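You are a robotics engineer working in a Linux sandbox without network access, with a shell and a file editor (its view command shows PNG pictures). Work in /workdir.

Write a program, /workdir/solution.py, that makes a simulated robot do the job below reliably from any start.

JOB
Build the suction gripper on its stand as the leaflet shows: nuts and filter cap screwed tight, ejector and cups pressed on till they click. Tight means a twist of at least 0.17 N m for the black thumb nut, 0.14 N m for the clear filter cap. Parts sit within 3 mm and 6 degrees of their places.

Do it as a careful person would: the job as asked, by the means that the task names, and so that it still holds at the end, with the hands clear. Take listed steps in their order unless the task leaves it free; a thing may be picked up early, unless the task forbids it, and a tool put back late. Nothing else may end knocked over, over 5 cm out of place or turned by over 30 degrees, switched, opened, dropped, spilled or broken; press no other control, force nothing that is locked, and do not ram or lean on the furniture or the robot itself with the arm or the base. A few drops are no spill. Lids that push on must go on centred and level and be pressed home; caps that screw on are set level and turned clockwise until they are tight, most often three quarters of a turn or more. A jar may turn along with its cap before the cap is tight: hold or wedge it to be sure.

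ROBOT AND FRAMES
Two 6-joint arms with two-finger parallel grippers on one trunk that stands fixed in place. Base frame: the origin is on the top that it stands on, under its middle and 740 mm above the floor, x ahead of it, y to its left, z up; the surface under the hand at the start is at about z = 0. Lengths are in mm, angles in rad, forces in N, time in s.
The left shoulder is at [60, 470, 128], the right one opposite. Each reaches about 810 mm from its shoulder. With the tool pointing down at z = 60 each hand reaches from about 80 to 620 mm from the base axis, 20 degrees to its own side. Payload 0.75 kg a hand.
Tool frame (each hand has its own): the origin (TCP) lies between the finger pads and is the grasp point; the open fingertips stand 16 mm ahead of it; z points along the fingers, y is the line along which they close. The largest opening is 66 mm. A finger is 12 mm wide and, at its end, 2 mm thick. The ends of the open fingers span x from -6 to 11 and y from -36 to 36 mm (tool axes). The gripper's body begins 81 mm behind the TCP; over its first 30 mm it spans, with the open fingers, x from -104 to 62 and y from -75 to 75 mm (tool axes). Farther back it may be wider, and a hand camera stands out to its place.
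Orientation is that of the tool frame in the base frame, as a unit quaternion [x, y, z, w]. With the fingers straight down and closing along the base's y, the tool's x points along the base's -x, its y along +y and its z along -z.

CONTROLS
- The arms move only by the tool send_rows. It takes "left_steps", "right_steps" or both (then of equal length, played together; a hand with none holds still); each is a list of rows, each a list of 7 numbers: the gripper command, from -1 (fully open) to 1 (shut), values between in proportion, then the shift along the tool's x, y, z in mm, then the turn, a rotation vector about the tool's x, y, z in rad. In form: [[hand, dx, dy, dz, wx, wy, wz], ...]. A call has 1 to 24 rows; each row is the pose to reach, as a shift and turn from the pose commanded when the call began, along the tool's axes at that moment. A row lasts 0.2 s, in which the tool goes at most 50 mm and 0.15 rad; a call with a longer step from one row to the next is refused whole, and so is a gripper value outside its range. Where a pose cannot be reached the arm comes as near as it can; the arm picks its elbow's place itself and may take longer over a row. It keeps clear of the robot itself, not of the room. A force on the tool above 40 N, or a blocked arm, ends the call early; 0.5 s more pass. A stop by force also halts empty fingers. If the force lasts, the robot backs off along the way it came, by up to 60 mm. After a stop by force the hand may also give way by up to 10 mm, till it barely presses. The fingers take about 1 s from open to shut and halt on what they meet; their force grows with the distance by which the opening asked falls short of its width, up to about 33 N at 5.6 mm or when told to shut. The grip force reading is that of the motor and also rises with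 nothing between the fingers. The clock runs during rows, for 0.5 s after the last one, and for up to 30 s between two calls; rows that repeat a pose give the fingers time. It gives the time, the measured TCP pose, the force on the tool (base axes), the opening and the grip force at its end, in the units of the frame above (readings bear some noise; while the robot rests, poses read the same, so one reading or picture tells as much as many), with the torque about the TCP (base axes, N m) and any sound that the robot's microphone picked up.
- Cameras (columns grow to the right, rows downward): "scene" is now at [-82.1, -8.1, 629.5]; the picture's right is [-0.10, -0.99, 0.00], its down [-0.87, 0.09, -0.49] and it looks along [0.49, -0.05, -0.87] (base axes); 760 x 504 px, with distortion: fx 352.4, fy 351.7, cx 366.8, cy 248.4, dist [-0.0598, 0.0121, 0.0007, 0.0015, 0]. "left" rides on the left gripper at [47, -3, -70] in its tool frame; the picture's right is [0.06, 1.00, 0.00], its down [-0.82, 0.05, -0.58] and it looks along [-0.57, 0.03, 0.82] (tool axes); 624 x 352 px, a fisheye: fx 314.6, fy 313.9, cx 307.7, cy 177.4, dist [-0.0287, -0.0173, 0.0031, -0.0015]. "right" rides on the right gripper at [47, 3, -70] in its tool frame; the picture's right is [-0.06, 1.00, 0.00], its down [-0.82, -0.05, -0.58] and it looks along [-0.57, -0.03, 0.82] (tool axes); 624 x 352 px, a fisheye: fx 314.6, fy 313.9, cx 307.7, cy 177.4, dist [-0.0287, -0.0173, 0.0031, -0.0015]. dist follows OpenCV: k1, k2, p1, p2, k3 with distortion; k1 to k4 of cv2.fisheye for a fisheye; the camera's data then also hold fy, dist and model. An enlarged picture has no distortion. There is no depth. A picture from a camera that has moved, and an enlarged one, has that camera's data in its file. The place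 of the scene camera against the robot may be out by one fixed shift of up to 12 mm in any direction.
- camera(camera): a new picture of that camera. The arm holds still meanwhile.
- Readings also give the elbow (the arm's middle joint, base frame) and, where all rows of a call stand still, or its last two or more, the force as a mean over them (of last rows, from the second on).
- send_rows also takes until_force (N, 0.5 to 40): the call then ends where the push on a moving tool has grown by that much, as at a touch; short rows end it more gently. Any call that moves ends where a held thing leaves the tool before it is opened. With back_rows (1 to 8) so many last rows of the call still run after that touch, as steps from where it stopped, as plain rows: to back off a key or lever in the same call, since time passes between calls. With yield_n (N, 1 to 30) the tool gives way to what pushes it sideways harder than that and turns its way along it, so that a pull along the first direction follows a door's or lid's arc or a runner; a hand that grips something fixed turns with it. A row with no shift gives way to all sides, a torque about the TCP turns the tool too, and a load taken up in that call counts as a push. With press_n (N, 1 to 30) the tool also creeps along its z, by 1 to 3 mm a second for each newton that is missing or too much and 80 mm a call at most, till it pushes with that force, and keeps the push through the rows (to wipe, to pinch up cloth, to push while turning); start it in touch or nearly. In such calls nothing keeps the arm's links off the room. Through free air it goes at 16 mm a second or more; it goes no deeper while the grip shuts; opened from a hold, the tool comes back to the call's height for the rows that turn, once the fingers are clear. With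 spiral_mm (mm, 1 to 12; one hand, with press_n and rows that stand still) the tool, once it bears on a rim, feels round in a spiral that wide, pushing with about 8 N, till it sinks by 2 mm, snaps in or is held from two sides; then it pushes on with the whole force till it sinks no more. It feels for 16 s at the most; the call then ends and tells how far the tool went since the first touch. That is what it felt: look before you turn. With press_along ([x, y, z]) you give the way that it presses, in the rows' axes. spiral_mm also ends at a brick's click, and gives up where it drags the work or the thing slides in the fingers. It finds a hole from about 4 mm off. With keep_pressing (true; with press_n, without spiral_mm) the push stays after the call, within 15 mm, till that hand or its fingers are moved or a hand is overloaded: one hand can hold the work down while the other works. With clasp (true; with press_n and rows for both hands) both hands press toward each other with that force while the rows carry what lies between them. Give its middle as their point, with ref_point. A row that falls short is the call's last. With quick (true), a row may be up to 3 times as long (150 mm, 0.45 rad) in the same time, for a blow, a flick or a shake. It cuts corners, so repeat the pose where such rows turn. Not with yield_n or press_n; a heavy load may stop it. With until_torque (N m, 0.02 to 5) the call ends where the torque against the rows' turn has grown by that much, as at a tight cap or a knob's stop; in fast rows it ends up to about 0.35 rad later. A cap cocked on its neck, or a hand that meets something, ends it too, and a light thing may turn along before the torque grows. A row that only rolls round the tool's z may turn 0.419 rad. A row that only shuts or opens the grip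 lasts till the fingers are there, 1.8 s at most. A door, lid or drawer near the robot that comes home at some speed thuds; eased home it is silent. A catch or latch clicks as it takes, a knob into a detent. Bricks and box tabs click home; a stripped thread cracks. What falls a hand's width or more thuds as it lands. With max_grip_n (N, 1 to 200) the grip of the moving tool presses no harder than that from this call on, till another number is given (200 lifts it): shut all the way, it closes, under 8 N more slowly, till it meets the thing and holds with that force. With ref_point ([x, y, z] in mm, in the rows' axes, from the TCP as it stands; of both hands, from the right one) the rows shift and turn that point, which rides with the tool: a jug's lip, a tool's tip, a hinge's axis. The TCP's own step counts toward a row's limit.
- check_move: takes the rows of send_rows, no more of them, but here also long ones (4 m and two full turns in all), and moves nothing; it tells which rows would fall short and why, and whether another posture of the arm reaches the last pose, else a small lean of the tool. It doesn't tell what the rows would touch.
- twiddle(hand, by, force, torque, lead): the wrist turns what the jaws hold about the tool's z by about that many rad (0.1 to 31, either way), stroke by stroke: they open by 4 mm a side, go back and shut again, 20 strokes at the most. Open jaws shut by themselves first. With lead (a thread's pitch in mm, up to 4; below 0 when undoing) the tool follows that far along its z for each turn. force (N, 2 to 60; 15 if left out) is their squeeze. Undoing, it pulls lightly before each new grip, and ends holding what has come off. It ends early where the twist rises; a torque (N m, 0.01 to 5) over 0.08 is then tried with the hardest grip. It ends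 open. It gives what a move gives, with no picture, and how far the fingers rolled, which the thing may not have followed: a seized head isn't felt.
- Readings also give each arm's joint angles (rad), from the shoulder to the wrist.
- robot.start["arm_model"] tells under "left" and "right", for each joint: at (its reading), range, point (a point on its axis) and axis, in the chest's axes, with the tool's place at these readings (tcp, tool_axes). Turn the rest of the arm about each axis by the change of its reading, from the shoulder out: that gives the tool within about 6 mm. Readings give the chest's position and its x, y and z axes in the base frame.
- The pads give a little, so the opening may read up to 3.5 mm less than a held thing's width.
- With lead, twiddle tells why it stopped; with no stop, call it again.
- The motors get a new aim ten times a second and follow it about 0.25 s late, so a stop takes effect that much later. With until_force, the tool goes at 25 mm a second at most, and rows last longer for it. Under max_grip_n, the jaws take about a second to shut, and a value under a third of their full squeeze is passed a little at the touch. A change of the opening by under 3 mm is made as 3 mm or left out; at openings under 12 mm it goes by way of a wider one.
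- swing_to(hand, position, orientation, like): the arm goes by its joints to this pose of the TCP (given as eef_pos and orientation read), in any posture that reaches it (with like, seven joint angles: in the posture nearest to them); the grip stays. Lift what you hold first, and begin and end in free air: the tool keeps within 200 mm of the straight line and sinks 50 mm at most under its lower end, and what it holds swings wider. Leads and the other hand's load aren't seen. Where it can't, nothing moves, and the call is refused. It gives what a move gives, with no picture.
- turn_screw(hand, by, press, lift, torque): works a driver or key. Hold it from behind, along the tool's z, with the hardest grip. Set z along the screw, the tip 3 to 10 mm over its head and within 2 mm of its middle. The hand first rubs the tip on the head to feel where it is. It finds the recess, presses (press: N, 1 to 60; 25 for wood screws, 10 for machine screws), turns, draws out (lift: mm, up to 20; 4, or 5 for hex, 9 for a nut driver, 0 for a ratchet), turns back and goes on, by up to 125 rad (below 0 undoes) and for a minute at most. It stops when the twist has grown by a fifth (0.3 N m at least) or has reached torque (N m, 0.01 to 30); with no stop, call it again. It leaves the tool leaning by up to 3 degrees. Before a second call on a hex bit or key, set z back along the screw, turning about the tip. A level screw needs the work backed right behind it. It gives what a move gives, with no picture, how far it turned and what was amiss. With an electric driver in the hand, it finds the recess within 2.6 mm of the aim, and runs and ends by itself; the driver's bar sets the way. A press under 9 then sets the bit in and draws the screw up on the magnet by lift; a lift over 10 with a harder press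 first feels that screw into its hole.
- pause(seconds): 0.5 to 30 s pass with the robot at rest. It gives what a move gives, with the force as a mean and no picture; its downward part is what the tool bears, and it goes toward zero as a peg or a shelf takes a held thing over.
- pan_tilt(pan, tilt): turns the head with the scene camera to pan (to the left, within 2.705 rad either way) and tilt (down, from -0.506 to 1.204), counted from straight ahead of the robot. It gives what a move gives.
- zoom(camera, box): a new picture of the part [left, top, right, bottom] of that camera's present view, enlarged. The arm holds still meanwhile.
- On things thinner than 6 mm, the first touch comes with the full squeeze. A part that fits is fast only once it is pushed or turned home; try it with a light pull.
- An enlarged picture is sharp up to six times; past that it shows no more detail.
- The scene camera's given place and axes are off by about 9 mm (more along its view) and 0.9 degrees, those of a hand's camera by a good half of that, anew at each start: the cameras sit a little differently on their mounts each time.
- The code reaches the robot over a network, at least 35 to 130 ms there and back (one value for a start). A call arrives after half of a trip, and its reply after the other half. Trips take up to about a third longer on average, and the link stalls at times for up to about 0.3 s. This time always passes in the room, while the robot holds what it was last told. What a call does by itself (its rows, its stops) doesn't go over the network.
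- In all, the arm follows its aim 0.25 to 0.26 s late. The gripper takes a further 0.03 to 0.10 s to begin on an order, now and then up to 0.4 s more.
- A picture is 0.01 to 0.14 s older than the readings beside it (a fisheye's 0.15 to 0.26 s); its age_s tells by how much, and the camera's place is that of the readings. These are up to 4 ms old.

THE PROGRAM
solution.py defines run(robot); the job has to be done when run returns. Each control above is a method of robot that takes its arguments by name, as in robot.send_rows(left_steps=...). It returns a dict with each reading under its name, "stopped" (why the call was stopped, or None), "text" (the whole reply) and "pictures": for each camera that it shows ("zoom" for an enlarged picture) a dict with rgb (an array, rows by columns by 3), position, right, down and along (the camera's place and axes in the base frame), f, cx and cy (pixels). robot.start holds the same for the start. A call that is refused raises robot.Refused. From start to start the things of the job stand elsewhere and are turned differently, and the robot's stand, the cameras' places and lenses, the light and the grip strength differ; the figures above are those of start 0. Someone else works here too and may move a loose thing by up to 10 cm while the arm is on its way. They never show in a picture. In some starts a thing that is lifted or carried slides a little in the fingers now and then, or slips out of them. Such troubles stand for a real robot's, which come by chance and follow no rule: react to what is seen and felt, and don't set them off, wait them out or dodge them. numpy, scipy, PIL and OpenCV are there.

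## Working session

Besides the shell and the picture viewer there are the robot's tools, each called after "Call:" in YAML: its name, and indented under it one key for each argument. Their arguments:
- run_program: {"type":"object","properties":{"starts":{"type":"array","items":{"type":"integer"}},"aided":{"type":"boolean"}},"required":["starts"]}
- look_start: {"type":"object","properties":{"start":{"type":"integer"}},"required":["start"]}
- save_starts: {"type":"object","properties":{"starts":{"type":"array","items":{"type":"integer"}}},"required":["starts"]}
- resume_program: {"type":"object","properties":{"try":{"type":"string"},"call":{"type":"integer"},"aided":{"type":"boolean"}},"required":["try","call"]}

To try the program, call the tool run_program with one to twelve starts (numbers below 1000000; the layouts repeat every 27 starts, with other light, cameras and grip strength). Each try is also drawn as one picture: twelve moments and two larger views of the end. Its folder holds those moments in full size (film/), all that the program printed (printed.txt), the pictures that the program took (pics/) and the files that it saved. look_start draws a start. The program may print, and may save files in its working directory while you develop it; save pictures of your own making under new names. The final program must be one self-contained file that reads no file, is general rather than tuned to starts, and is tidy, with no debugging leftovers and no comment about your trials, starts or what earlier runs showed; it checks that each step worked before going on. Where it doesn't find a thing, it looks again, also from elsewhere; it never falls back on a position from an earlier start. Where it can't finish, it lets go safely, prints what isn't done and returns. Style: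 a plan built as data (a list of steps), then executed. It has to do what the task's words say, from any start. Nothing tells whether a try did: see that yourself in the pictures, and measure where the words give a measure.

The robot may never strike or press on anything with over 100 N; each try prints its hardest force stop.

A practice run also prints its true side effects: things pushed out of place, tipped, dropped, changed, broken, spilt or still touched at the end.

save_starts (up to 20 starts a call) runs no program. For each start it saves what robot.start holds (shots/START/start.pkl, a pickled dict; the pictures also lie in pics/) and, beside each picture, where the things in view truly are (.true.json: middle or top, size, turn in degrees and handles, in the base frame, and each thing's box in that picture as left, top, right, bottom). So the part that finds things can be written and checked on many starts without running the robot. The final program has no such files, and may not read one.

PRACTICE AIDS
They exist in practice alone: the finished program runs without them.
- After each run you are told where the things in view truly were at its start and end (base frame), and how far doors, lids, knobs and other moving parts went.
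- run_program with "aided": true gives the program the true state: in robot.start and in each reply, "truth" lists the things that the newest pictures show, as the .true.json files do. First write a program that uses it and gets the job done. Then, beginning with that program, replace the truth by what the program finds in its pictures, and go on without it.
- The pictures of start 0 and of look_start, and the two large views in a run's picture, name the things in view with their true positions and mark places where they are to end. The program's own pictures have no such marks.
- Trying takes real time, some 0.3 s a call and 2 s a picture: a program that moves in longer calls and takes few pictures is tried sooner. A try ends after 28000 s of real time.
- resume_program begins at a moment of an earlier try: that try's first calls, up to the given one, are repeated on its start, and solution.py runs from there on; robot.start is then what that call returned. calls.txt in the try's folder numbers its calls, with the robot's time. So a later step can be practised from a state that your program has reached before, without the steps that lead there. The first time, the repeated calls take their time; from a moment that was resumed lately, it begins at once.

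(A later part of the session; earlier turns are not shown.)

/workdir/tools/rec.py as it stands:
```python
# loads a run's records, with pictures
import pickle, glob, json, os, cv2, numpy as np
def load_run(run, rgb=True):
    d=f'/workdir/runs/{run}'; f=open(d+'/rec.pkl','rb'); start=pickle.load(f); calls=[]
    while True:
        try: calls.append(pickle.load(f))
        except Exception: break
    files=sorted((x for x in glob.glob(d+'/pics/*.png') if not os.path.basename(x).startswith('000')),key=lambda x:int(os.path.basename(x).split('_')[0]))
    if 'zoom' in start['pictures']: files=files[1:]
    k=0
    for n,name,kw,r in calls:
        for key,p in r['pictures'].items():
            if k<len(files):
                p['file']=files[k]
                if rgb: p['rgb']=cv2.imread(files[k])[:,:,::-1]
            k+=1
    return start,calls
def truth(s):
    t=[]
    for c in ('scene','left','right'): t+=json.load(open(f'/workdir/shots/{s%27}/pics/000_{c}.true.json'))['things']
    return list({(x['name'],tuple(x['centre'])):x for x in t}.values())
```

```bash
cd /workdir; cat src/60_*.py; cat src/dev.py
```

```text
# ---------------------------------------------------------------- the steps

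# A seat: the part, its place in the manifold's frame, and how far it sinks from its first touch to that place.
Seat = collections.namedtuple("Seat", "part place depth enough clicks", defaults=[3.0, False])
ATTEMPTS, STROKES = 8, 14
SEARCH = [(0, 0), (0, 0), (1.3, 0), (-1.3, 0), (0, 1.3), (0, -1.3)]


class Builder(Cell):
    """The steps of the leaflet."""

    def __init__(self, robot):
        super().__init__(robot)
        self.seated = {}

    def base(self):
        """The thing that the next part goes on."""
        return next((thing for thing in self.bench.named("manifold") if thing.fitted), self.bench.named("stand")[0])

    def pose_of(self, seat):
        base = self.base()
        return base.pose @ shift(*seat.place) @ shift(z=STAND_TOP * (base.kind.name == "stand"))

    def prepare(self):
        self.survey()
        for arm in reversed(self.arms):
            self.calibrate(arm)

    def clear_stand(self, seats):
        """Set aside the small parts that lie where the assembly will cover them."""
        for _ in range(2 * ATTEMPTS):
            back = inverse(self.base().pose)
            near = [thing for thing in self.bench.things if thing.kind.small
                    and (np.abs(apply(back, thing.skin)[:, :2]) < (135, 60)).all(1).any()]
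            if not near:
                return
            moves = [first_move(self.bench, self.arms, thing, self.pose_of(seat), seat.depth, self.failures, False, True)
                     for thing in near for seat in [next(seat for seat in seats if seat.part == thing.kind.name)]]
            move = min(moves, key=lambda move: move.cost)
            if self.pick(move):
                self.set_down(move.arm, move.destination)

    def put(self, seat):
        """Bring a part to its seat, by way of the bench if it has to be turned or passed to the other hand."""
        for _ in range(ATTEMPTS):
            things = self.bench.loose(seat.part)
            if not things:
                raise Trouble(f"no {seat.part} is to be seen")
            move = best_move(self.bench, self.arms, things, self.pose_of(seat), seat.depth, self.failures)
            note(' plan', move.arm.name, move.cost, move.thing.middle.round(), 'final' if move.final else move.destination[:3, 3].round(), 'w', move.hold.width, 'tilts', [round(np.degrees(np.arccos(-(p @ move.grip)[2, 2].clip(-1, 1)))) for p in (move.thing.pose, move.destination)])  #DEV
            if not self.pick(move):
                continue
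            if move.final:
                return self.insert(move.arm, seat, move.destination)
            self.set_down(move.arm, move.destination)
        raise Trouble(f"the {seat.part} didn't get to its seat")

    def height_over(self, seat, part):
        return part.pose[2, 3] - self.pose_of(seat)[2, 3]

    def insert(self, arm, seat, planned):
        """Lower the held part into its seat; where it bears on the rim, try again a little to the side."""
        part, base = arm.part, self.base()
        tool, arm.clicked = planned @ inverse(arm.hold), False
        if not part.kind.small:
            self.travel(arm, shift(-75, 35, seat.depth + 45) @ tool)
            self.localise(arm, arm.look(WIDE), [base])
        self.travel(arm, raised(tool, seat.depth + 30))
        for attempt, aside in enumerate(SEARCH):
            heights = (seat.depth + 10, seat.depth + 3.5)[attempt > 0:]
            self.line_up(arm, self.pose_of(seat) @ shift(*aside), [base], heights)
            reply = arm.sink(6, self.height_over(seat, part))
            note('  sunk', deg6(gap(arm.pose() @ arm.hold, part.kind.like(self.pose_of(seat), part.pose))), reply[arm.name + '_wrist_force'])  #DEV
            view = arm.look(CLOSE)
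            self.localise(arm, view, [base])
            self.measure(arm, view)
            note('  seen', deg6(gap(part.pose, part.kind.like(self.pose_of(seat), part.pose))))  #DEV
            if self.height_over(seat, part) < seat.enough:
                break
            arm.glide(raised(arm.pose(), seat.depth + 12 - self.height_over(seat, part)))
        else:
            raise Trouble(f"the {seat.part} doesn't go into its seat")
        if seat.clicks or seat.part == 'filter':  #DEV
            arm.set_opening(0, max_grip_n=FULL_GRIP)
            arm.call('pause', seconds=0.5)
            for force in (8, 12, 16, 20, 24, 28):
                if arm.clicked: break
                arm.press(force)
                view = arm.look(CLOSE); self.localise(arm, view, [base]); self.measure(arm, view)  #DEV
                note('  pressed', deg6(gap(part.pose, part.kind.like(self.pose_of(seat), part.pose))))  #DEV
            arm.press(0)
        self.let_go(arm, HOVER)
        view = arm.look(WIDE)
        self.localise(arm, view, [base])
        part.pose = home = part.kind.like(raised(self.pose_of(seat), self.height_over(seat, part)), part.pose)
        self.spot(view, part)
        note('  seated', deg6(gap(part.pose, part.kind.like(self.pose_of(seat), part.pose))))  #DEV
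        part.fitted, self.seated[seat] = True, part

    def tighten(self, seat, torque):
        """Screw a part down, stroke by stroke, till the wrist bears a good deal more than this torque."""
        part, hold = self.seated[seat], HOLDS[seat.part][0]
        grasp = frame(FINGERS_DOWN, np.add(hold.point, UP * (hold.depth + 2)))
        arm, first, last = best_stroke(self.bench.relief([part]), self.arms, self.pose_of(seat) @ grasp, hold.width)
        for stroke in range(STROKES):
            part.pose = raised(self.pose_of(seat), self.height_over(seat, part))
            self.close_round(arm, part, rolled(arm, part.pose @ grasp, first), hold.width, afar=not stroke)
            reply = arm.roll(last - arm.aim[5], 0.3, until_torque=0.1)
            twists = [0.0]
            while reply["stopped"] and len(twists) < 16 and np.mean(twists[-2:]) < torque + 0.08 and arm.aim[5] < JOINTS_HIGH[5]:
                twists.append(arm.roll(0.05, rest=3)[arm.name + "_torque"][2])
            note('  stroke', stroke, arm.joints[5], np.array(twists) * 100)  #DEV
            arm.set_opening(hold.width + 9)
            view = arm.look(CLOSE)
            self.localise(arm, view, [self.base()])
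            self.refind(view, part, [(1, 1, 3, 1, 1, 1)])
            note('  height', self.height_over(seat, part))  #DEV
            if np.mean(sorted(twists)[-3:]) > torque + 0.03:
                return self.withdraw(arm)
            arm.roll(first - arm.aim[5])
        raise Trouble(f"the {seat.part} doesn't get tight")

    def close_round(self, arm, part, tool, width, afar):
        """Shut the fingers on a part that is fixed in place, from this tool pose."""
        arm.grip = grip_for(width + 9)
        if afar:
            self.travel(arm, raised(tool, 45))
        self.localise(arm, arm.look(WIDE if afar else CLOSE), [self.base()])
        note('  off', deg6(gap(arm.pose(), tool)))  #DEV
        if norm(gap(arm.pose(), tool) * [1, 1, 0.8, 40, 40, 0]) > 3.5:
            for height in (22, 12):
                arm.settle(raised(tool, height))
                self.localise(arm, arm.look(CLOSE), [self.base()])
            arm.glide(tool, 4)
        arm.set_opening(0, max_grip_n=FULL_GRIP)
        if abs(arm.opening - width + 1) > 2.5:
            arm.set_opening(width + 9)
            raise Trouble(f"the fingers didn't close on the {part.kind.name} as they should")

    def achieve(self, action, *arguments):
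        """Carry out a step; after trouble, put things in order and try again. Returns whether it is done."""
        for attempt in range(ATTEMPTS):
            if attempt > 2: break  #DEV
            try:
                if attempt:
                    self.recover()
                getattr(self, action)(*arguments)
                return True
            except (Trouble, self.robot.Refused) as trouble:
                print(f"{action}: {trouble}")
                note('TROUBLE', trouble)  #DEV
        return False


MANIFOLD_SEAT = Seat("manifold", (0, 0, 0), 15)
PLUNGER_SEATS = [Seat("plunger", (x, y, 8), 12) for x, y in PLUNGER_PLACES]
KEEPER_SEAT = Seat("keeper", (-43, 0, 23), 40)
NUT_SEATS = [Seat("nut", (x, y, 31), 15, 12) for x, y in STUD_PLACES]
FILTER_SEAT = Seat("filter", (*BOSS_PLACE, 28), 12)
CAP_SEAT = Seat("cap", (*BOSS_PLACE, 20), 30, 8)
EJECTOR_SEAT = Seat("ejector", (59, 0, 12), 8, 10, True)
CUP_SEATS = [Seat("cup", (x, y, 54), 9, 10, True) for x, y in sorted(PLUNGER_PLACES)]

PLAN = [
    ("prepare",),
    ("clear_stand", [PLUNGER_SEATS[0], NUT_SEATS[0], FILTER_SEAT, CAP_SEAT, EJECTOR_SEAT, CUP_SEATS[0]]),
    ("put", MANIFOLD_SEAT),
    *[("put", seat) for seat in PLUNGER_SEATS],
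    ("put", KEEPER_SEAT),
    ("put", NUT_SEATS[0]),
    ("put", NUT_SEATS[1]),
    ("tighten", NUT_SEATS[0], 0.17),
    ("tighten", NUT_SEATS[1], 0.17),
    ("put", FILTER_SEAT),
    ("put", CAP_SEAT),
    ("tighten", CAP_SEAT, 0.14),
    ("put", EJECTOR_SEAT),
    *[("put", seat) for seat in CUP_SEATS],
]


def run(robot):
    builder = Builder(robot)
    first = resume(builder)  #DEV
    for number, (action, *arguments) in enumerate(PLAN):
        if number < first: continue  #DEV
        checkpoint(builder, number); note('STEP', number, action, *arguments[:1])  #DEV
        if not builder.achieve(action, *arguments):
            return
# ---- development harness
import pickle as _pickle, time as _time, traceback as _tb, os as _os, json as _json
cv2.setNumThreads(1)
np.set_printoptions(linewidth=220, suppress=True, precision=1)
class Recorder:
    def __init__(s, robot):
        s._r = robot; s.start = robot.start; s.Refused = robot.Refused; s.n = 0; s.t = 0; s.truth = None
        s._f = open('rec.pkl', 'wb'); _pickle.dump(robot.start, s._f)
    def __getattr__(s, name):
        def call(**kw):
            s.n += 1
            r = getattr(s._r, name)(**kw); s.t = r.get('time', s.t); s.truth = r.get('truth', s.truth)
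            d = dict(r); d['pictures'] = {k: {a: b for a, b in v.items() if a != 'rgb'} for k, v in r['pictures'].items()}
            _pickle.dump((s.n, name, kw, d), s._f); s._f.flush()
            if r.get('stopped'): note('STOPPED', name, r['stopped'])
            extra = [l for l in r['text'].split('\n') if l and not l.startswith(('time', 'left_', 'right_', 'chest', 'head', 'left joints', 'right joints'))]
            if extra and name not in ('zoom', 'camera'): note('TEXT', name, ' / '.join(extra)[:600])
            return r
        return call
_DEV = {}
def note(*a):
    if 'log' not in _DEV: _DEV['log'] = open('log.txt', 'w')
    R = _DEV.get('robot')
    print('[%d %.0fs c%.0f]' % (R.n, R.t, _time.process_time()) if R else '', *[('%.2f' % x if isinstance(x, (float, np.floating)) else x) for x in a], file=_DEV['log'], flush=True)
def show(view, bodies, tag):
    im = np.clip(view.rgb[:, :, ::-1], 0, 255).astype(np.uint8).copy()
    for b in bodies:
        P, uv, n, pt = view.edges(b, bodies, 9.0)
        if not len(P): continue
        pl, st = view.steps_across(uv, n, 3); ok = ((np.abs(pl) < 1.2) & (st > 0)).any(1)
        for u, o in zip(uv, ok): cv2.circle(im, tuple((u * 16).astype(int)), 16, (0, 255, 0) if o else (255, 0, 255), -1, cv2.LINE_AA, 4)
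    _os.makedirs('dbg', exist_ok=True); n = _DEV['robot'].n
    cv2.putText(im, '%d %s' % (n, tag), (5, 22), 0, 0.7, (0, 255, 255), 2)
    cv2.imwrite('dbg/%04d_%s.jpg' % (n, tag.replace(' ', '_')), im)
    with open('views.pkl', 'ab') as f: _pickle.dump((n, tag, view.pose, [(r.pose) for r in view.riders], [(b.kind.name, b.pose) for b in bodies if isinstance(b, Thing)]), f)
def deg6(g): return np.asarray(g) * [1, 1, 1, 57.3, 57.3, 57.3]
def checkpoint(builder, number):
    B = builder.bench; R = _DEV['robot']
    st = dict(step=number, call=R.n, time=R.t, pictures={k: v for k, v in R.start['pictures'].items()} if number == 0 else None, head=builder.head, low=B.low, high=B.high,
              rests=[b.pose for b in B.fixtures[3:]], things=[(t.kind.name, t.pose, t.fitted, t.score) for t in B.things],
              seated=[(tuple(s)[:2], B.things.index(t)) for s, t in builder.seated.items() if t in B.things],
              arms=[{k: v for k, v in a.__dict__.items() if k not in ('robot', 'part')} for a in builder.arms])
    if _DEV.get('pictures') and st['pictures'] is None and not _DEV.get('saved'): st['pictures'] = _DEV['pictures']
    _DEV['saved'] = True
    with open('states.pkl', 'ab') as f: _pickle.dump(st, f)
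def resume(builder):
    _DEV['builder'] = builder
    if not _RESUME: return 0
    run, step = _RESUME; f = open('/workdir/runs/%s/states.pkl' % run, 'rb'); S = []
    while True:
        try: S.append(_pickle.load(f))
        except EOFError: break
    st = [s for s in S if s['step'] == step][0]; B = builder.bench
    _DEV['robot'].n = st['call']
    builder.head, B.low, B.high = st['head'], st['low'], st['high']
    B.fixtures += [Body(KEEPER_REST, p) for p in st['rests']]
    for n, p, fitted, sc in st['things']:
        t = Thing(KINDS[n], p); t.fitted, t.score = fitted, sc; B.things.append(t)
    seats = [a[1] for a in PLAN if len(a) > 1 and isinstance(a[1], Seat)]
    for (name, place), k in st['seated']:
        builder.seated[min((s for s in seats if s.part == name), key=lambda s: norm(np.subtract(s.place, place)))] = B.things[k]
    for a, d in zip(builder.arms, st['arms']):
        a.__dict__.update(d); was = a.joints; a.read(_DEV['now']); a.aim = a.joints
        note('resumed', a.name, deg6(gap(a.pose(), a.pose(was))))
    return step
_run = run
def run(robot):
    _DEV['robot'] = R = Recorder(robot)
    if _RESUME:
        _DEV['now'] = robot.start
        _DEV['pictures'] = _pickle.load(open('/workdir/runs/%s/states.pkl' % _RESUME[0], 'rb'))['pictures']
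        R.start = _pickle.load(open('/workdir/runs/%s/rec.pkl' % _RESUME[0], 'rb')); R.start['pictures'] = _DEV['pictures']
    try: _run(R)
    except Exception: note(_tb.format_exc()); print(_tb.format_exc()[-600:])
def _snapshot(builder, arm):
    B = builder.bench
    return dict(call=_DEV['robot'].n, arm=arm.name, head=builder.head, low=B.low, high=B.high, rests=[b.pose for b in B.fixtures[3:]],
                things=[(t.kind.name, t.pose, t.fitted, t.score) for t in B.things], held=B.things.index(arm.part) if arm.part in B.things else None,
                arms=[{k: v for k, v in a.__dict__.items() if k not in ('robot', 'part')} for a in builder.arms])
_look = Arm.look
def _look_and_dump(arm, trim):
    view = _look(arm, trim)
    if 'builder' in _DEV:
        with open('looks.pkl', 'ab') as f: _pickle.dump(_snapshot(_DEV['builder'], arm), f)
    return view
Arm.look = _look_and_dump
def true(thing, base=None):
    """the true middle less the believed one (against the base's, if given), and the true tilt"""
    T = _DEV['robot'].truth or []
    def near(t):
        c = [x for x in T if t.kind.name in x['name'].split() and 'holder' not in x['name'] and not (t.kind.name == 'filter' and 'cap' in x['name'])]
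        return min(c, key=lambda x: norm(x['centre'] - t.middle)) if c else None
    x = near(thing)
    if x is None: return ''
    d = x['centre'] - thing.middle
    if base is not None:
        b = near(base) or _DEV.get(base.kind.name)
        if b is None: return ''
        _DEV[base.kind.name] = b; d = d - (b['centre'] - base.middle) * [1, 1, 0]
    return 'TRUE%+.1f,%+.1f,%+.1f/t%d~%d' % (*d, x['tilt'], np.degrees(np.arccos(np.clip(thing.pose[2, 2], -1, 1))))
```

```bash
cd /workdir; ls runs | tail -40; ls runs/028_start5 | head -30; ls pics start0/pics tools exp; tail -5 runs/028_start5/printed.txt
```

```text
006_start0
007_start0
008_start0
009_start0
010_start0
011_start0
011_start4
011_start9
012_start0
013_start0
013_start1
013_start11
013_start12
013_start13
013_start2
013_start3
013_start4
013_start5
013_start6
013_start8
013_start9
014_start0
014_start3
015_start0
016_start3
017_start3
018_start3
019_start3
020_start0
020_start3
020_start4
020_start5
021_start5
022_start5
023_start5
024_start5
025_start5
026_start5
027_start5
028_start5
calls.txt
dbg
film
film.png
log.txt
looks.pkl
pics
printed.txt
rec.pkl
solution.py
states.pkl
views.pkl
exp:
base0.py
e1.py
e10.py
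e2.py
e3.py
e4.py
e5.py
e6.py
e7.py
e8.py
e9.py
t1.py
t2.py
t3.py
t4.py
t5.py

pics:

start0/pics:
000_left.json
000_left.png
000_right.json
000_right.png
000_scene.json
000_scene.png

tools:
a1.py
a2.py
a3.py
c1.pkl
c1.py
c2.py
ed.py
f1.py
f2.py
f3.py
g1.py
g2.py
j1.py
lg.sh
lib.py
m1.py
m2.pkl
m2.py
m3.py
m4.py
m5.py
m6.py
m7.py
m8.py
m9.py
measure.py
mklooks.py
mont.py
p1.py
rec.py
replay.py
scene.py
v1.py
v2.py
put: the cup isn't where it was
put: the cup slipped out of the fingers
put: the cup isn't seen in the fingers
```

View /workdir/start0/pics/000_scene.png

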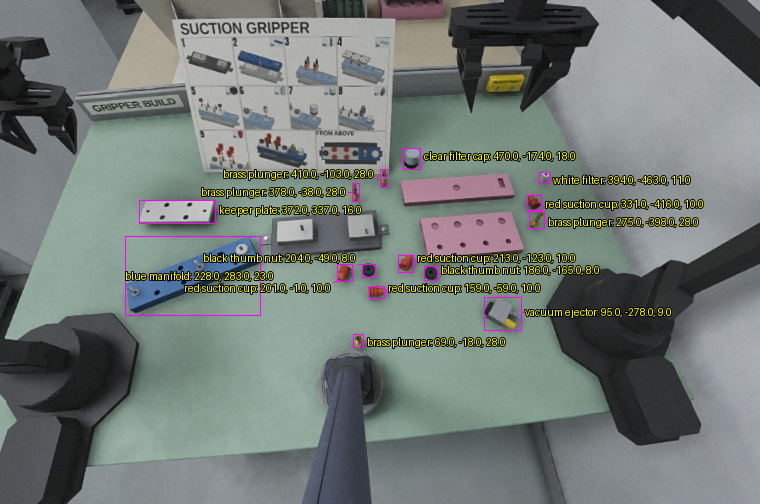

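```bash
cd /workdir; cat tools/lg.sh tools/ed.py tools/scene.py; grep -E "STEP|press|seen|sunk|seated|TROUBLE|TEXT" runs/028_start5/log.txt | cut -c1-170 | head -90
```

```text
#!/bin/bash
# lg.sh run from to [pattern to drop]
awk -v a=$2 -v b=$3 '{n=substr($1,2)+0; if(n>=a&&n<=b)print}' /workdir/runs/$1/log.txt | grep -v -E "${4:-   settle}" | sed -E 's/ c[0-9]+\]/]/; s/\[ +/[/g; s/  +/ /g; s/-0\. /0 /g; s/ 0\. / 0 /g' | cut -c1-${W:-170}
def sub(f,a,b,n=1):
    import glob
    f=glob.glob('/workdir/src/%s*.py'%f)[0]
    s=open(f).read(); assert a in s,(f,a); open(f,'w').write(s.replace(a,b,n))
def between(f,a,b,new):
    import glob
    f=glob.glob('/workdir/src/%s*.py'%f)[0]
    s=open(f).read(); i=s.index(a); j=s.index(b,i) if b else len(s); open(f,'w').write(s[:i]+new+s[j:])
# rebuilds (builder, arm, view) with the present code from a run's looks.pkl
import sys, os, pickle, glob, cv2, numpy as np, types
sys.path.insert(0,'/workdir/tools')
from rec import load_run
def code():
    m=types.ModuleType('sol'); sys.modules['sol']=m
    for f in sorted(glob.glob('/workdir/src/[0-9][0-9]_*.py'))+['/workdir/src/dev.py']:
        m._RESUME=None; exec(compile(open(f).read(),f,'exec'),m.__dict__)
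    os.makedirs('/tmp/rp',exist_ok=True); os.chdir('/tmp/rp')
    m.show0=m.show; m.show=lambda *a:None; m.LOG=[]; m.note=lambda *a:m.LOG.append(' '.join(('%.2f'%x if isinstance(x,(float,np.floating)) else str(x)) for x in a))
    return m
def pickles(path):
    f=open(path,'rb'); L=[]
    while True:
        try: L.append(pickle.load(f))
        except Exception: return L
class Run:
    def __init__(s,m,run):
        s.m=m; s.start,calls=load_run(run,False); s.calls={c[0]:c for c in calls}
        s.looks={l['call']:l for l in pickles(f'/workdir/runs/{run}/looks.pkl')}
    def at(s,n):
        m=s.m; st=s.looks[n]; b=m.Builder.__new__(m.Builder); B=b.bench=m.Bench(); b.head=st['head']; b.failures=[]; b.seated={}
        B.low,B.high=st['low'],st['high']; B.fixtures+=[m.Body(m.KEEPER_REST,p) for p in st['rests']]
        for name,p,fitted,sc in st['things']:
            t=m.Thing(m.KINDS[name],p); t.fitted,t.score=fitted,sc; B.things.append(t)
        b.arms=[]
        for d in st['arms']:
            a=m.Arm.__new__(m.Arm); a.__dict__.update(d); a.part=None; b.arms.append(a)
        arm=[a for a in b.arms if a.name==st['arm']][0]
        if st['held'] is not None: arm.part=B.things[st['held']]
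        reply=s.calls[n][3]; p=dict(reply['pictures']['zoom']); p['rgb']=cv2.imread(p['file'])[:,:,::-1]
        view=m.View(p,arm.pose()@arm.mount,arm.balance); view.riders=[m.Body(m.hand_shape(round(arm.opening)),m.inverse(arm.mount))]
        m._DEV['robot']=types.SimpleNamespace(n=n,t=0,truth=reply.get('truth'))
        return b,arm,view
[395 0s c0] STEP 10 put Seat(part='filter', place=(101.0, 0.0, 28), depth=12, enough=3.0, clicks=False)
[415 705s c2]   sunk [ 0.7 -0.4  3.6 -0.5  0.4 -0. ] [-1.1, -1.2, 6.4]
[416 705s c3]   seen [ 1.  -0.3  2.7 -0.4 -0.1  0. ]
[419 710s c3]    press 8 [0.4 1.3 9.4] [-0.1 -0.1 -1.6  0.1 -0.1 -0. ] 12.70
[420 710s c3]   pressed [ 1.  -0.5  0.9 -0.3  0.1  0. ]
[421 712s c3]    press 12 [-0.9 -0.8  7.6] [ 0.1 -0.  -0.2  0.   0.1  0. ] 12.70
[422 712s c3]   pressed [ 0.8 -0.7  0.7 -0.5  0.4  0. ]
[423 715s c3]    press 16 [ 1.5  1.  15.6] [-0.  -0.1 -2.6 -0.2  0.4 -0. ] 12.50
[424 715s c4]   pressed [ 0.6 -0.6 -1.8  0.3 -0.2 -0. ]
[425 717s c4]    press 20 [ 1.2  0.6 18.3] [ 0.2 -0.  -0.4 -0.   0.2 -0. ] 12.50
[426 717s c4]   pressed [ 0.7 -0.7 -1.7 -0.  -0.7 -0. ]
[427 720s c4]    press 24 [-0.5 -1.5 23.4] [ 0.1 -0.  -0.6  0.1  0.1 -0.4] 12.50
[428 720s c4]   pressed [ 0.7 -0.5 -1.5 -0.2 -1.3 -0. ]
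[429 722s c4]    press 28 [ 0.4  1.  25.1] [ 0.3 -0.4 -1.   0.   0.2 -0.2] 12.50
[430 722s c5]   pressed [ 0.3 -0.5 -1.9  0.4 -0.2 -0. ]
[431 724s c5]    press 0 [-2.4 -0.4  1.7] [ 0.3 -0.3 -0.4  0.   0.1 -0. ] 12.50
[434 728s c5]   seated [ 0.2 -0.7 -2.3 -0.5  0.5  0. ]
[434 728s c5] STEP 11 put Seat(part='cup', place=(-68.0, -16.0, 54), depth=9, enough=10, clicks=True)
[455 764s c8]   sunk [ 3.2  2.   7.8  0.9 -0.8 -0. ] [-0.7, -0.9, 6.7]
[456 764s c8]   seen [ 1.9  2.2  6.6  0.7 -1.7 -0. ]
[459 768s c8]    press 8 [-0.6  1.2 11.5] [-0.4 -0.6 -1.2 -0.2  0.2  0. ] 19.20
[460 768s c9]   pressed [ 1.8  0.6  5.2  0.5 -1.  -0. ]
[461 770s c9]    press 12 [-1.2 -2.4  9.8] [-0.6 -0.1 -0.4 -0.2  0.  -0.1] 19.20
[462 770s c9]   pressed [ 0.6  0.3  5.3  0.3 -0.6 -0. ]
[463 773s c9]    press 16 [ 0.3 -0.3 17. ] [ 0.3 -0.1 -1.1 -0.1  0.1  0.1] 19.20
[464 773s c9]   pressed [ 0.5  0.2  4.2  0.2 -0.5 -0. ]
[465 775s c9] TEXT send_rows heard: snap
[465 775s c9]    press 20 [ 1.   0.4 16.6] [ 0.3 -0.5 -4.3 -0.3  0.2  0. ] 19.20
[466 775s c10]   pressed [ 0.3  0.  -0.3 -0.1 -0.3 -0. ]
[467 778s c10]    press 0 [-0.9  0.9  1.1] [ 0.4 -0.2 -0.2  0.   0.  -0.4] 19.20
[470 782s c10]   seated [ 0.6  0.1 -0.3 -0.2 -0.2 -0. ]
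[470 782s c10] STEP 12 put Seat(part='cup', place=(-68.0, 16.0, 54), depth=9, enough=10, clicks=True)
[494 823s c13]   sunk [ 0.   1.3 11.3 -1.3 -3.3 -0.1] [0.9, 0.0, 7.3]
[495 823s c13]   seen [-0.9 -0.2 11.3 -1.7 -3.3 -0. ]
[502 835s c14]   sunk [ 0.5  1.5 14.9  0.9 -0.2  0.1] [-0.6, -1.0, 6.0]
[503 835s c14]   seen [-0.3 -0.3 12.9  0.8 -0.8 -0. ]
[515 857s c15]   sunk [ 0.3 -1.5 14.1  0.5  0.4 -0.1] [0.4, -1.6, 5.7]
[516 857s c15]   seen [ 2.6 -1.9 14.9  0.8  0.3 -0. ]
[524 870s c16]   sunk [ 1.5  2.   7.9  0.9 -0.8 -0.3] [1.8, 1.4, 6.3]
[525 870s c16]   seen [ 0.7  1.4 10.4  2.7 -0.8 -0. ]
[539 897s c17]   sunk [ 9.2 -0.7 -5.2  0.1  0.4 -0.8] [5.8, 3.7, 6.1]
[540 897s c17]   seen [11.3  1.3 -6.3 -2.9 -2.1 -0. ]
[543 901s c17]    press 8 [2.4 0.1 7.2] [ 1.2  0.7 -0.4  0.2 -0.3 -0.2] 19.80
[544 901s c18]   pressed [12.9  2.2 -6.8 -2.3 -2.3 -0. ]
[545 904s c18]    press 12 [-2.1 -2.4  9.8] [0.3 0.3 0.1 0.1 0.1 0. ] 19.80
[546 904s c18]   pressed [13.3  2.6 -6.9 -0.9 -2.4 -0. ]
[547 906s c18]    press 16 [ 1.3 -0.1 16.1] [ 0.6 -0.7 -0.4 -0.3  0.3 -0.1] 19.50
[548 906s c18]   pressed [17.   3.9 -9.   1.1 -1.2 -0. ]
[549 908s c18]    press 20 [ 5.   1.4 20.8] [ 0.3  0.2 -0.  -0.1  0.2 -0.1] 19.50
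[550 908s c19]   pressed [17.1  3.1 -9.6  1.2  0.1 -0. ]
[551 911s c19]    press 24 [ 0.6 -0.1  1.1] [ 18.2 -13.4 -38.1  -5.    0.8  -2.9] 20.00
[552 911s c19]   pressed [ 36.6 -13.  -46.7  -2.6   1.2   0. ]
[553 913s c19]    press 28 [ 1.6 -5.1 27.4] [-0.1 -1.9 -5.6 -0.8  0.7  0.6] 19.50
[554 913s c19]   pressed [ 36.2 -15.9 -49.9  -3.8   2.1   0. ]
[555 916s c19]    press 0 [0.8 3.7 2.5] [-0.2  0.5 -0.1  0.2  0.4 -0.3] 19.50
[558 920s c20] TROUBLE the cup isn't where it was
[617 1027s c36]   sunk [-1.1 -0.6  7.9 -0.  -0.5 -0.1] [1.0, 0.1, 6.1]
[618 1027s c36]   seen [-1.3 -0.8  6.4 -1.1 -0.7 -0. ]
[621 1031s c36]    press 8 [ 0.5 -0.1  9.9] [-0.4  0.1 -0.8  0.1  0.1  0.1] 19.50
[622 1031s c36]   pressed [-2.  -0.4  6.5 -0.5 -0.5 -0. ]
[623 1034s c36]    press 12 [ 2.  -0.3 10.2] [ 0.3  0.5 -0.7  0.  -0.1  0.1] 19.50
[624 1034s c37]   pressed [-1.6 -0.6  6.3 -0.5 -0.5 -0. ]
[625 1036s c37]    press 16 [-1.9  0.3 16.2] [ 0.5  0.2 -1.7  0.2  0.2 -0.1] 19.50
[626 1036s c37]   pressed [-1.4 -0.3  5.2 -0.5 -0.6 -0. ]
[627 1038s c37]    press 20 [ 1.9 -1.8 18.9] [-0.3  0.1 -0.8 -0.1 -0.1  0.2] 19.50
[628 1038s c37]   pressed [-1.6 -0.2  4.6 -0.6 -0.8 -0. ]
[629 1041s c37] TEXT send_rows heard: snap
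[629 1041s c37]    press 24 [-0.5  1.7 20.2] [ 0.3  0.4 -4.3  0.2  0.1  0.2] 19.50
[630 1041s c38]   pressed [-1.7  0.1  0.8 -0.4 -0.8 -0. ]
[631 1043s c38]    press 0 [-0.5 -0.5  1.9] [ 0.1  0.4  0.   0.1  0.2 -0.1] 19.50
[634 1047s c38]   seated [-1.1  0.   0.7 -0.   0.3  0. ]
[634 1047s c38] STEP 13 put Seat(part='cup', place=(-18.0, -16.0, 54), depth=9, enough=10, clicks=True)
[670 1111s c44] TEXT send_rows stopped in row 10 (right hand): the held thing left the tool; the commanded pose is now the measured one
[670 1111s c44] TROUBLE the cup slipped out of the fingers
[709 1170s c48]   sunk [ 2.1  0.3 11.4 -0.1 -0.2  0. ] [0.0, -1.5, 1.6]
[710 1170s c48]   seen [ 0.8 -0.2  9.8 -2.7  5.1  0. ]
[713 1175s c48]    press 8 [ 0.2 -1.9  7.2] [-0.2 -0.1 -0.3  0.1  0.2 -0.2] 19.80
[714 1175s c49]   pressed [ 1.1 -0.3  6.3 -2.2  4.5  0. ]
[715 1177s c49]    press 12 [ 0.   2.2 10.3] [ 0.9 -0.2 -0.7  0.1  0.1  0.1] 19.80
[716 1177s c49]   pressed [ 3.3  0.6  4.1 -0.  -0.1 -0. ]
[717 1180s c49]    press 16 [ 0.2  0.5 15.2] [ 0.8 -0.1 -1.4  0.2  0.2 -0. ] 19.80
[718 1180s c49]   pressed [ 4.2  0.9  2.3  0.5 -2.  -0. ]
[719 1182s c49] TEXT send_rows heard: snap
[719 1182s c49]    press 20 [ 0.3  1.  17.1] [ 0.5 -0.4 -3.1 -0.1  0.3  0.2] 19.80
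[720 1182s c50]   pressed [ 0.5 -0.6  0.8 -2.4  4.8  0. ]
[721 1184s c50]    press 0 [ 0.5  0.3 -0.1] [0.5 0.1 0.2 0.1 0.1 0. ] 19.80
[724 1188s c50]   seated [ 0.5 -0.1  0.9  0.1 -0.1 -0. ]
[724 1188s c50] STEP 14 put Seat(part='cup', place=(-18.0, 16.0, 54), depth=9, enough=10, clicks=True)
[775 1289s c57] TROUBLE the cup isn't seen in the fingers
[823 1367s c62]   sunk [ 0.8  1.  11.7  0.2 -0.5  0.3] [-1.4, -0.7, 5.3]
```

```bash
cd /workdir; grep -hE "stroke|height" runs/02[3-7]_start5/log.txt | cut -c1-170 | head -70
```

```text
    r = roll(arm, 2.6 - arm.aim[5], 0.4 if stroke < 6 else 0.15, until_torque=0.1); rep('turn', r)
[407 698s c1]   stroke 0 2.48 [0.]
[409 699s c2]   height 5.83
[413 709s c2]   stroke 1 2.48 [0.]
[415 710s c2]   height 4.76
[419 721s c2]   stroke 2 2.48 [0.]
[421 722s c3]   height 4.01
[425 732s c3]   stroke 3 2.49 [0.]
[427 733s c3]   height 3.71
[431 744s c3]   stroke 4 2.48 [0.]
[433 745s c4]   height 2.68
[437 755s c4]   stroke 5 2.48 [0.]
[439 756s c4]   height 1.70
[443 766s c4]   stroke 6 2.49 [0.]
[445 768s c5]   height 1.63
[453 783s c5]   stroke 7 0.80 [ 0. 20. 24. 23. 29.]
[455 784s c5]   height 0.99
[471 823s c6]   stroke 0 2.49 [0.]
[473 824s c7]   height 6.33
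[483 844s c7]   stroke 1 2.49 [0.]
[485 846s c8]   height 4.98
[489 856s c8]   stroke 2 2.49 [0.]
[491 858s c9]   height 4.26
[495 868s c9]   stroke 3 2.49 [0.]
[497 869s c9]   height 3.35
[501 880s c10]   stroke 4 2.49 [0.]
[503 881s c10]   height 2.74
[516 909s c11]   stroke 5 2.49 [0.]
[518 911s c11]   height 2.38
[529 933s c12]   stroke 6 2.49 [0.]
[531 935s c12]   height 0.84
[545 960s c13]   stroke 7 0.66 [ 0. 22. 25. 26.]
[547 961s c13]   height 1.82
[614 1076s c20]   stroke 0 2.49 [0.]
[616 1077s c20]   height 3.86
[620 1088s c20]   stroke 1 2.48 [0.]
[622 1089s c20]   height 2.85
[626 1099s c21]   stroke 2 2.48 [0.]
[628 1100s c21]   height 2.65
[637 1117s c21]   stroke 3 1.42 [ 0. 15. 18. 18. 24. 25.]
[639 1118s c21]   height 1.48
```

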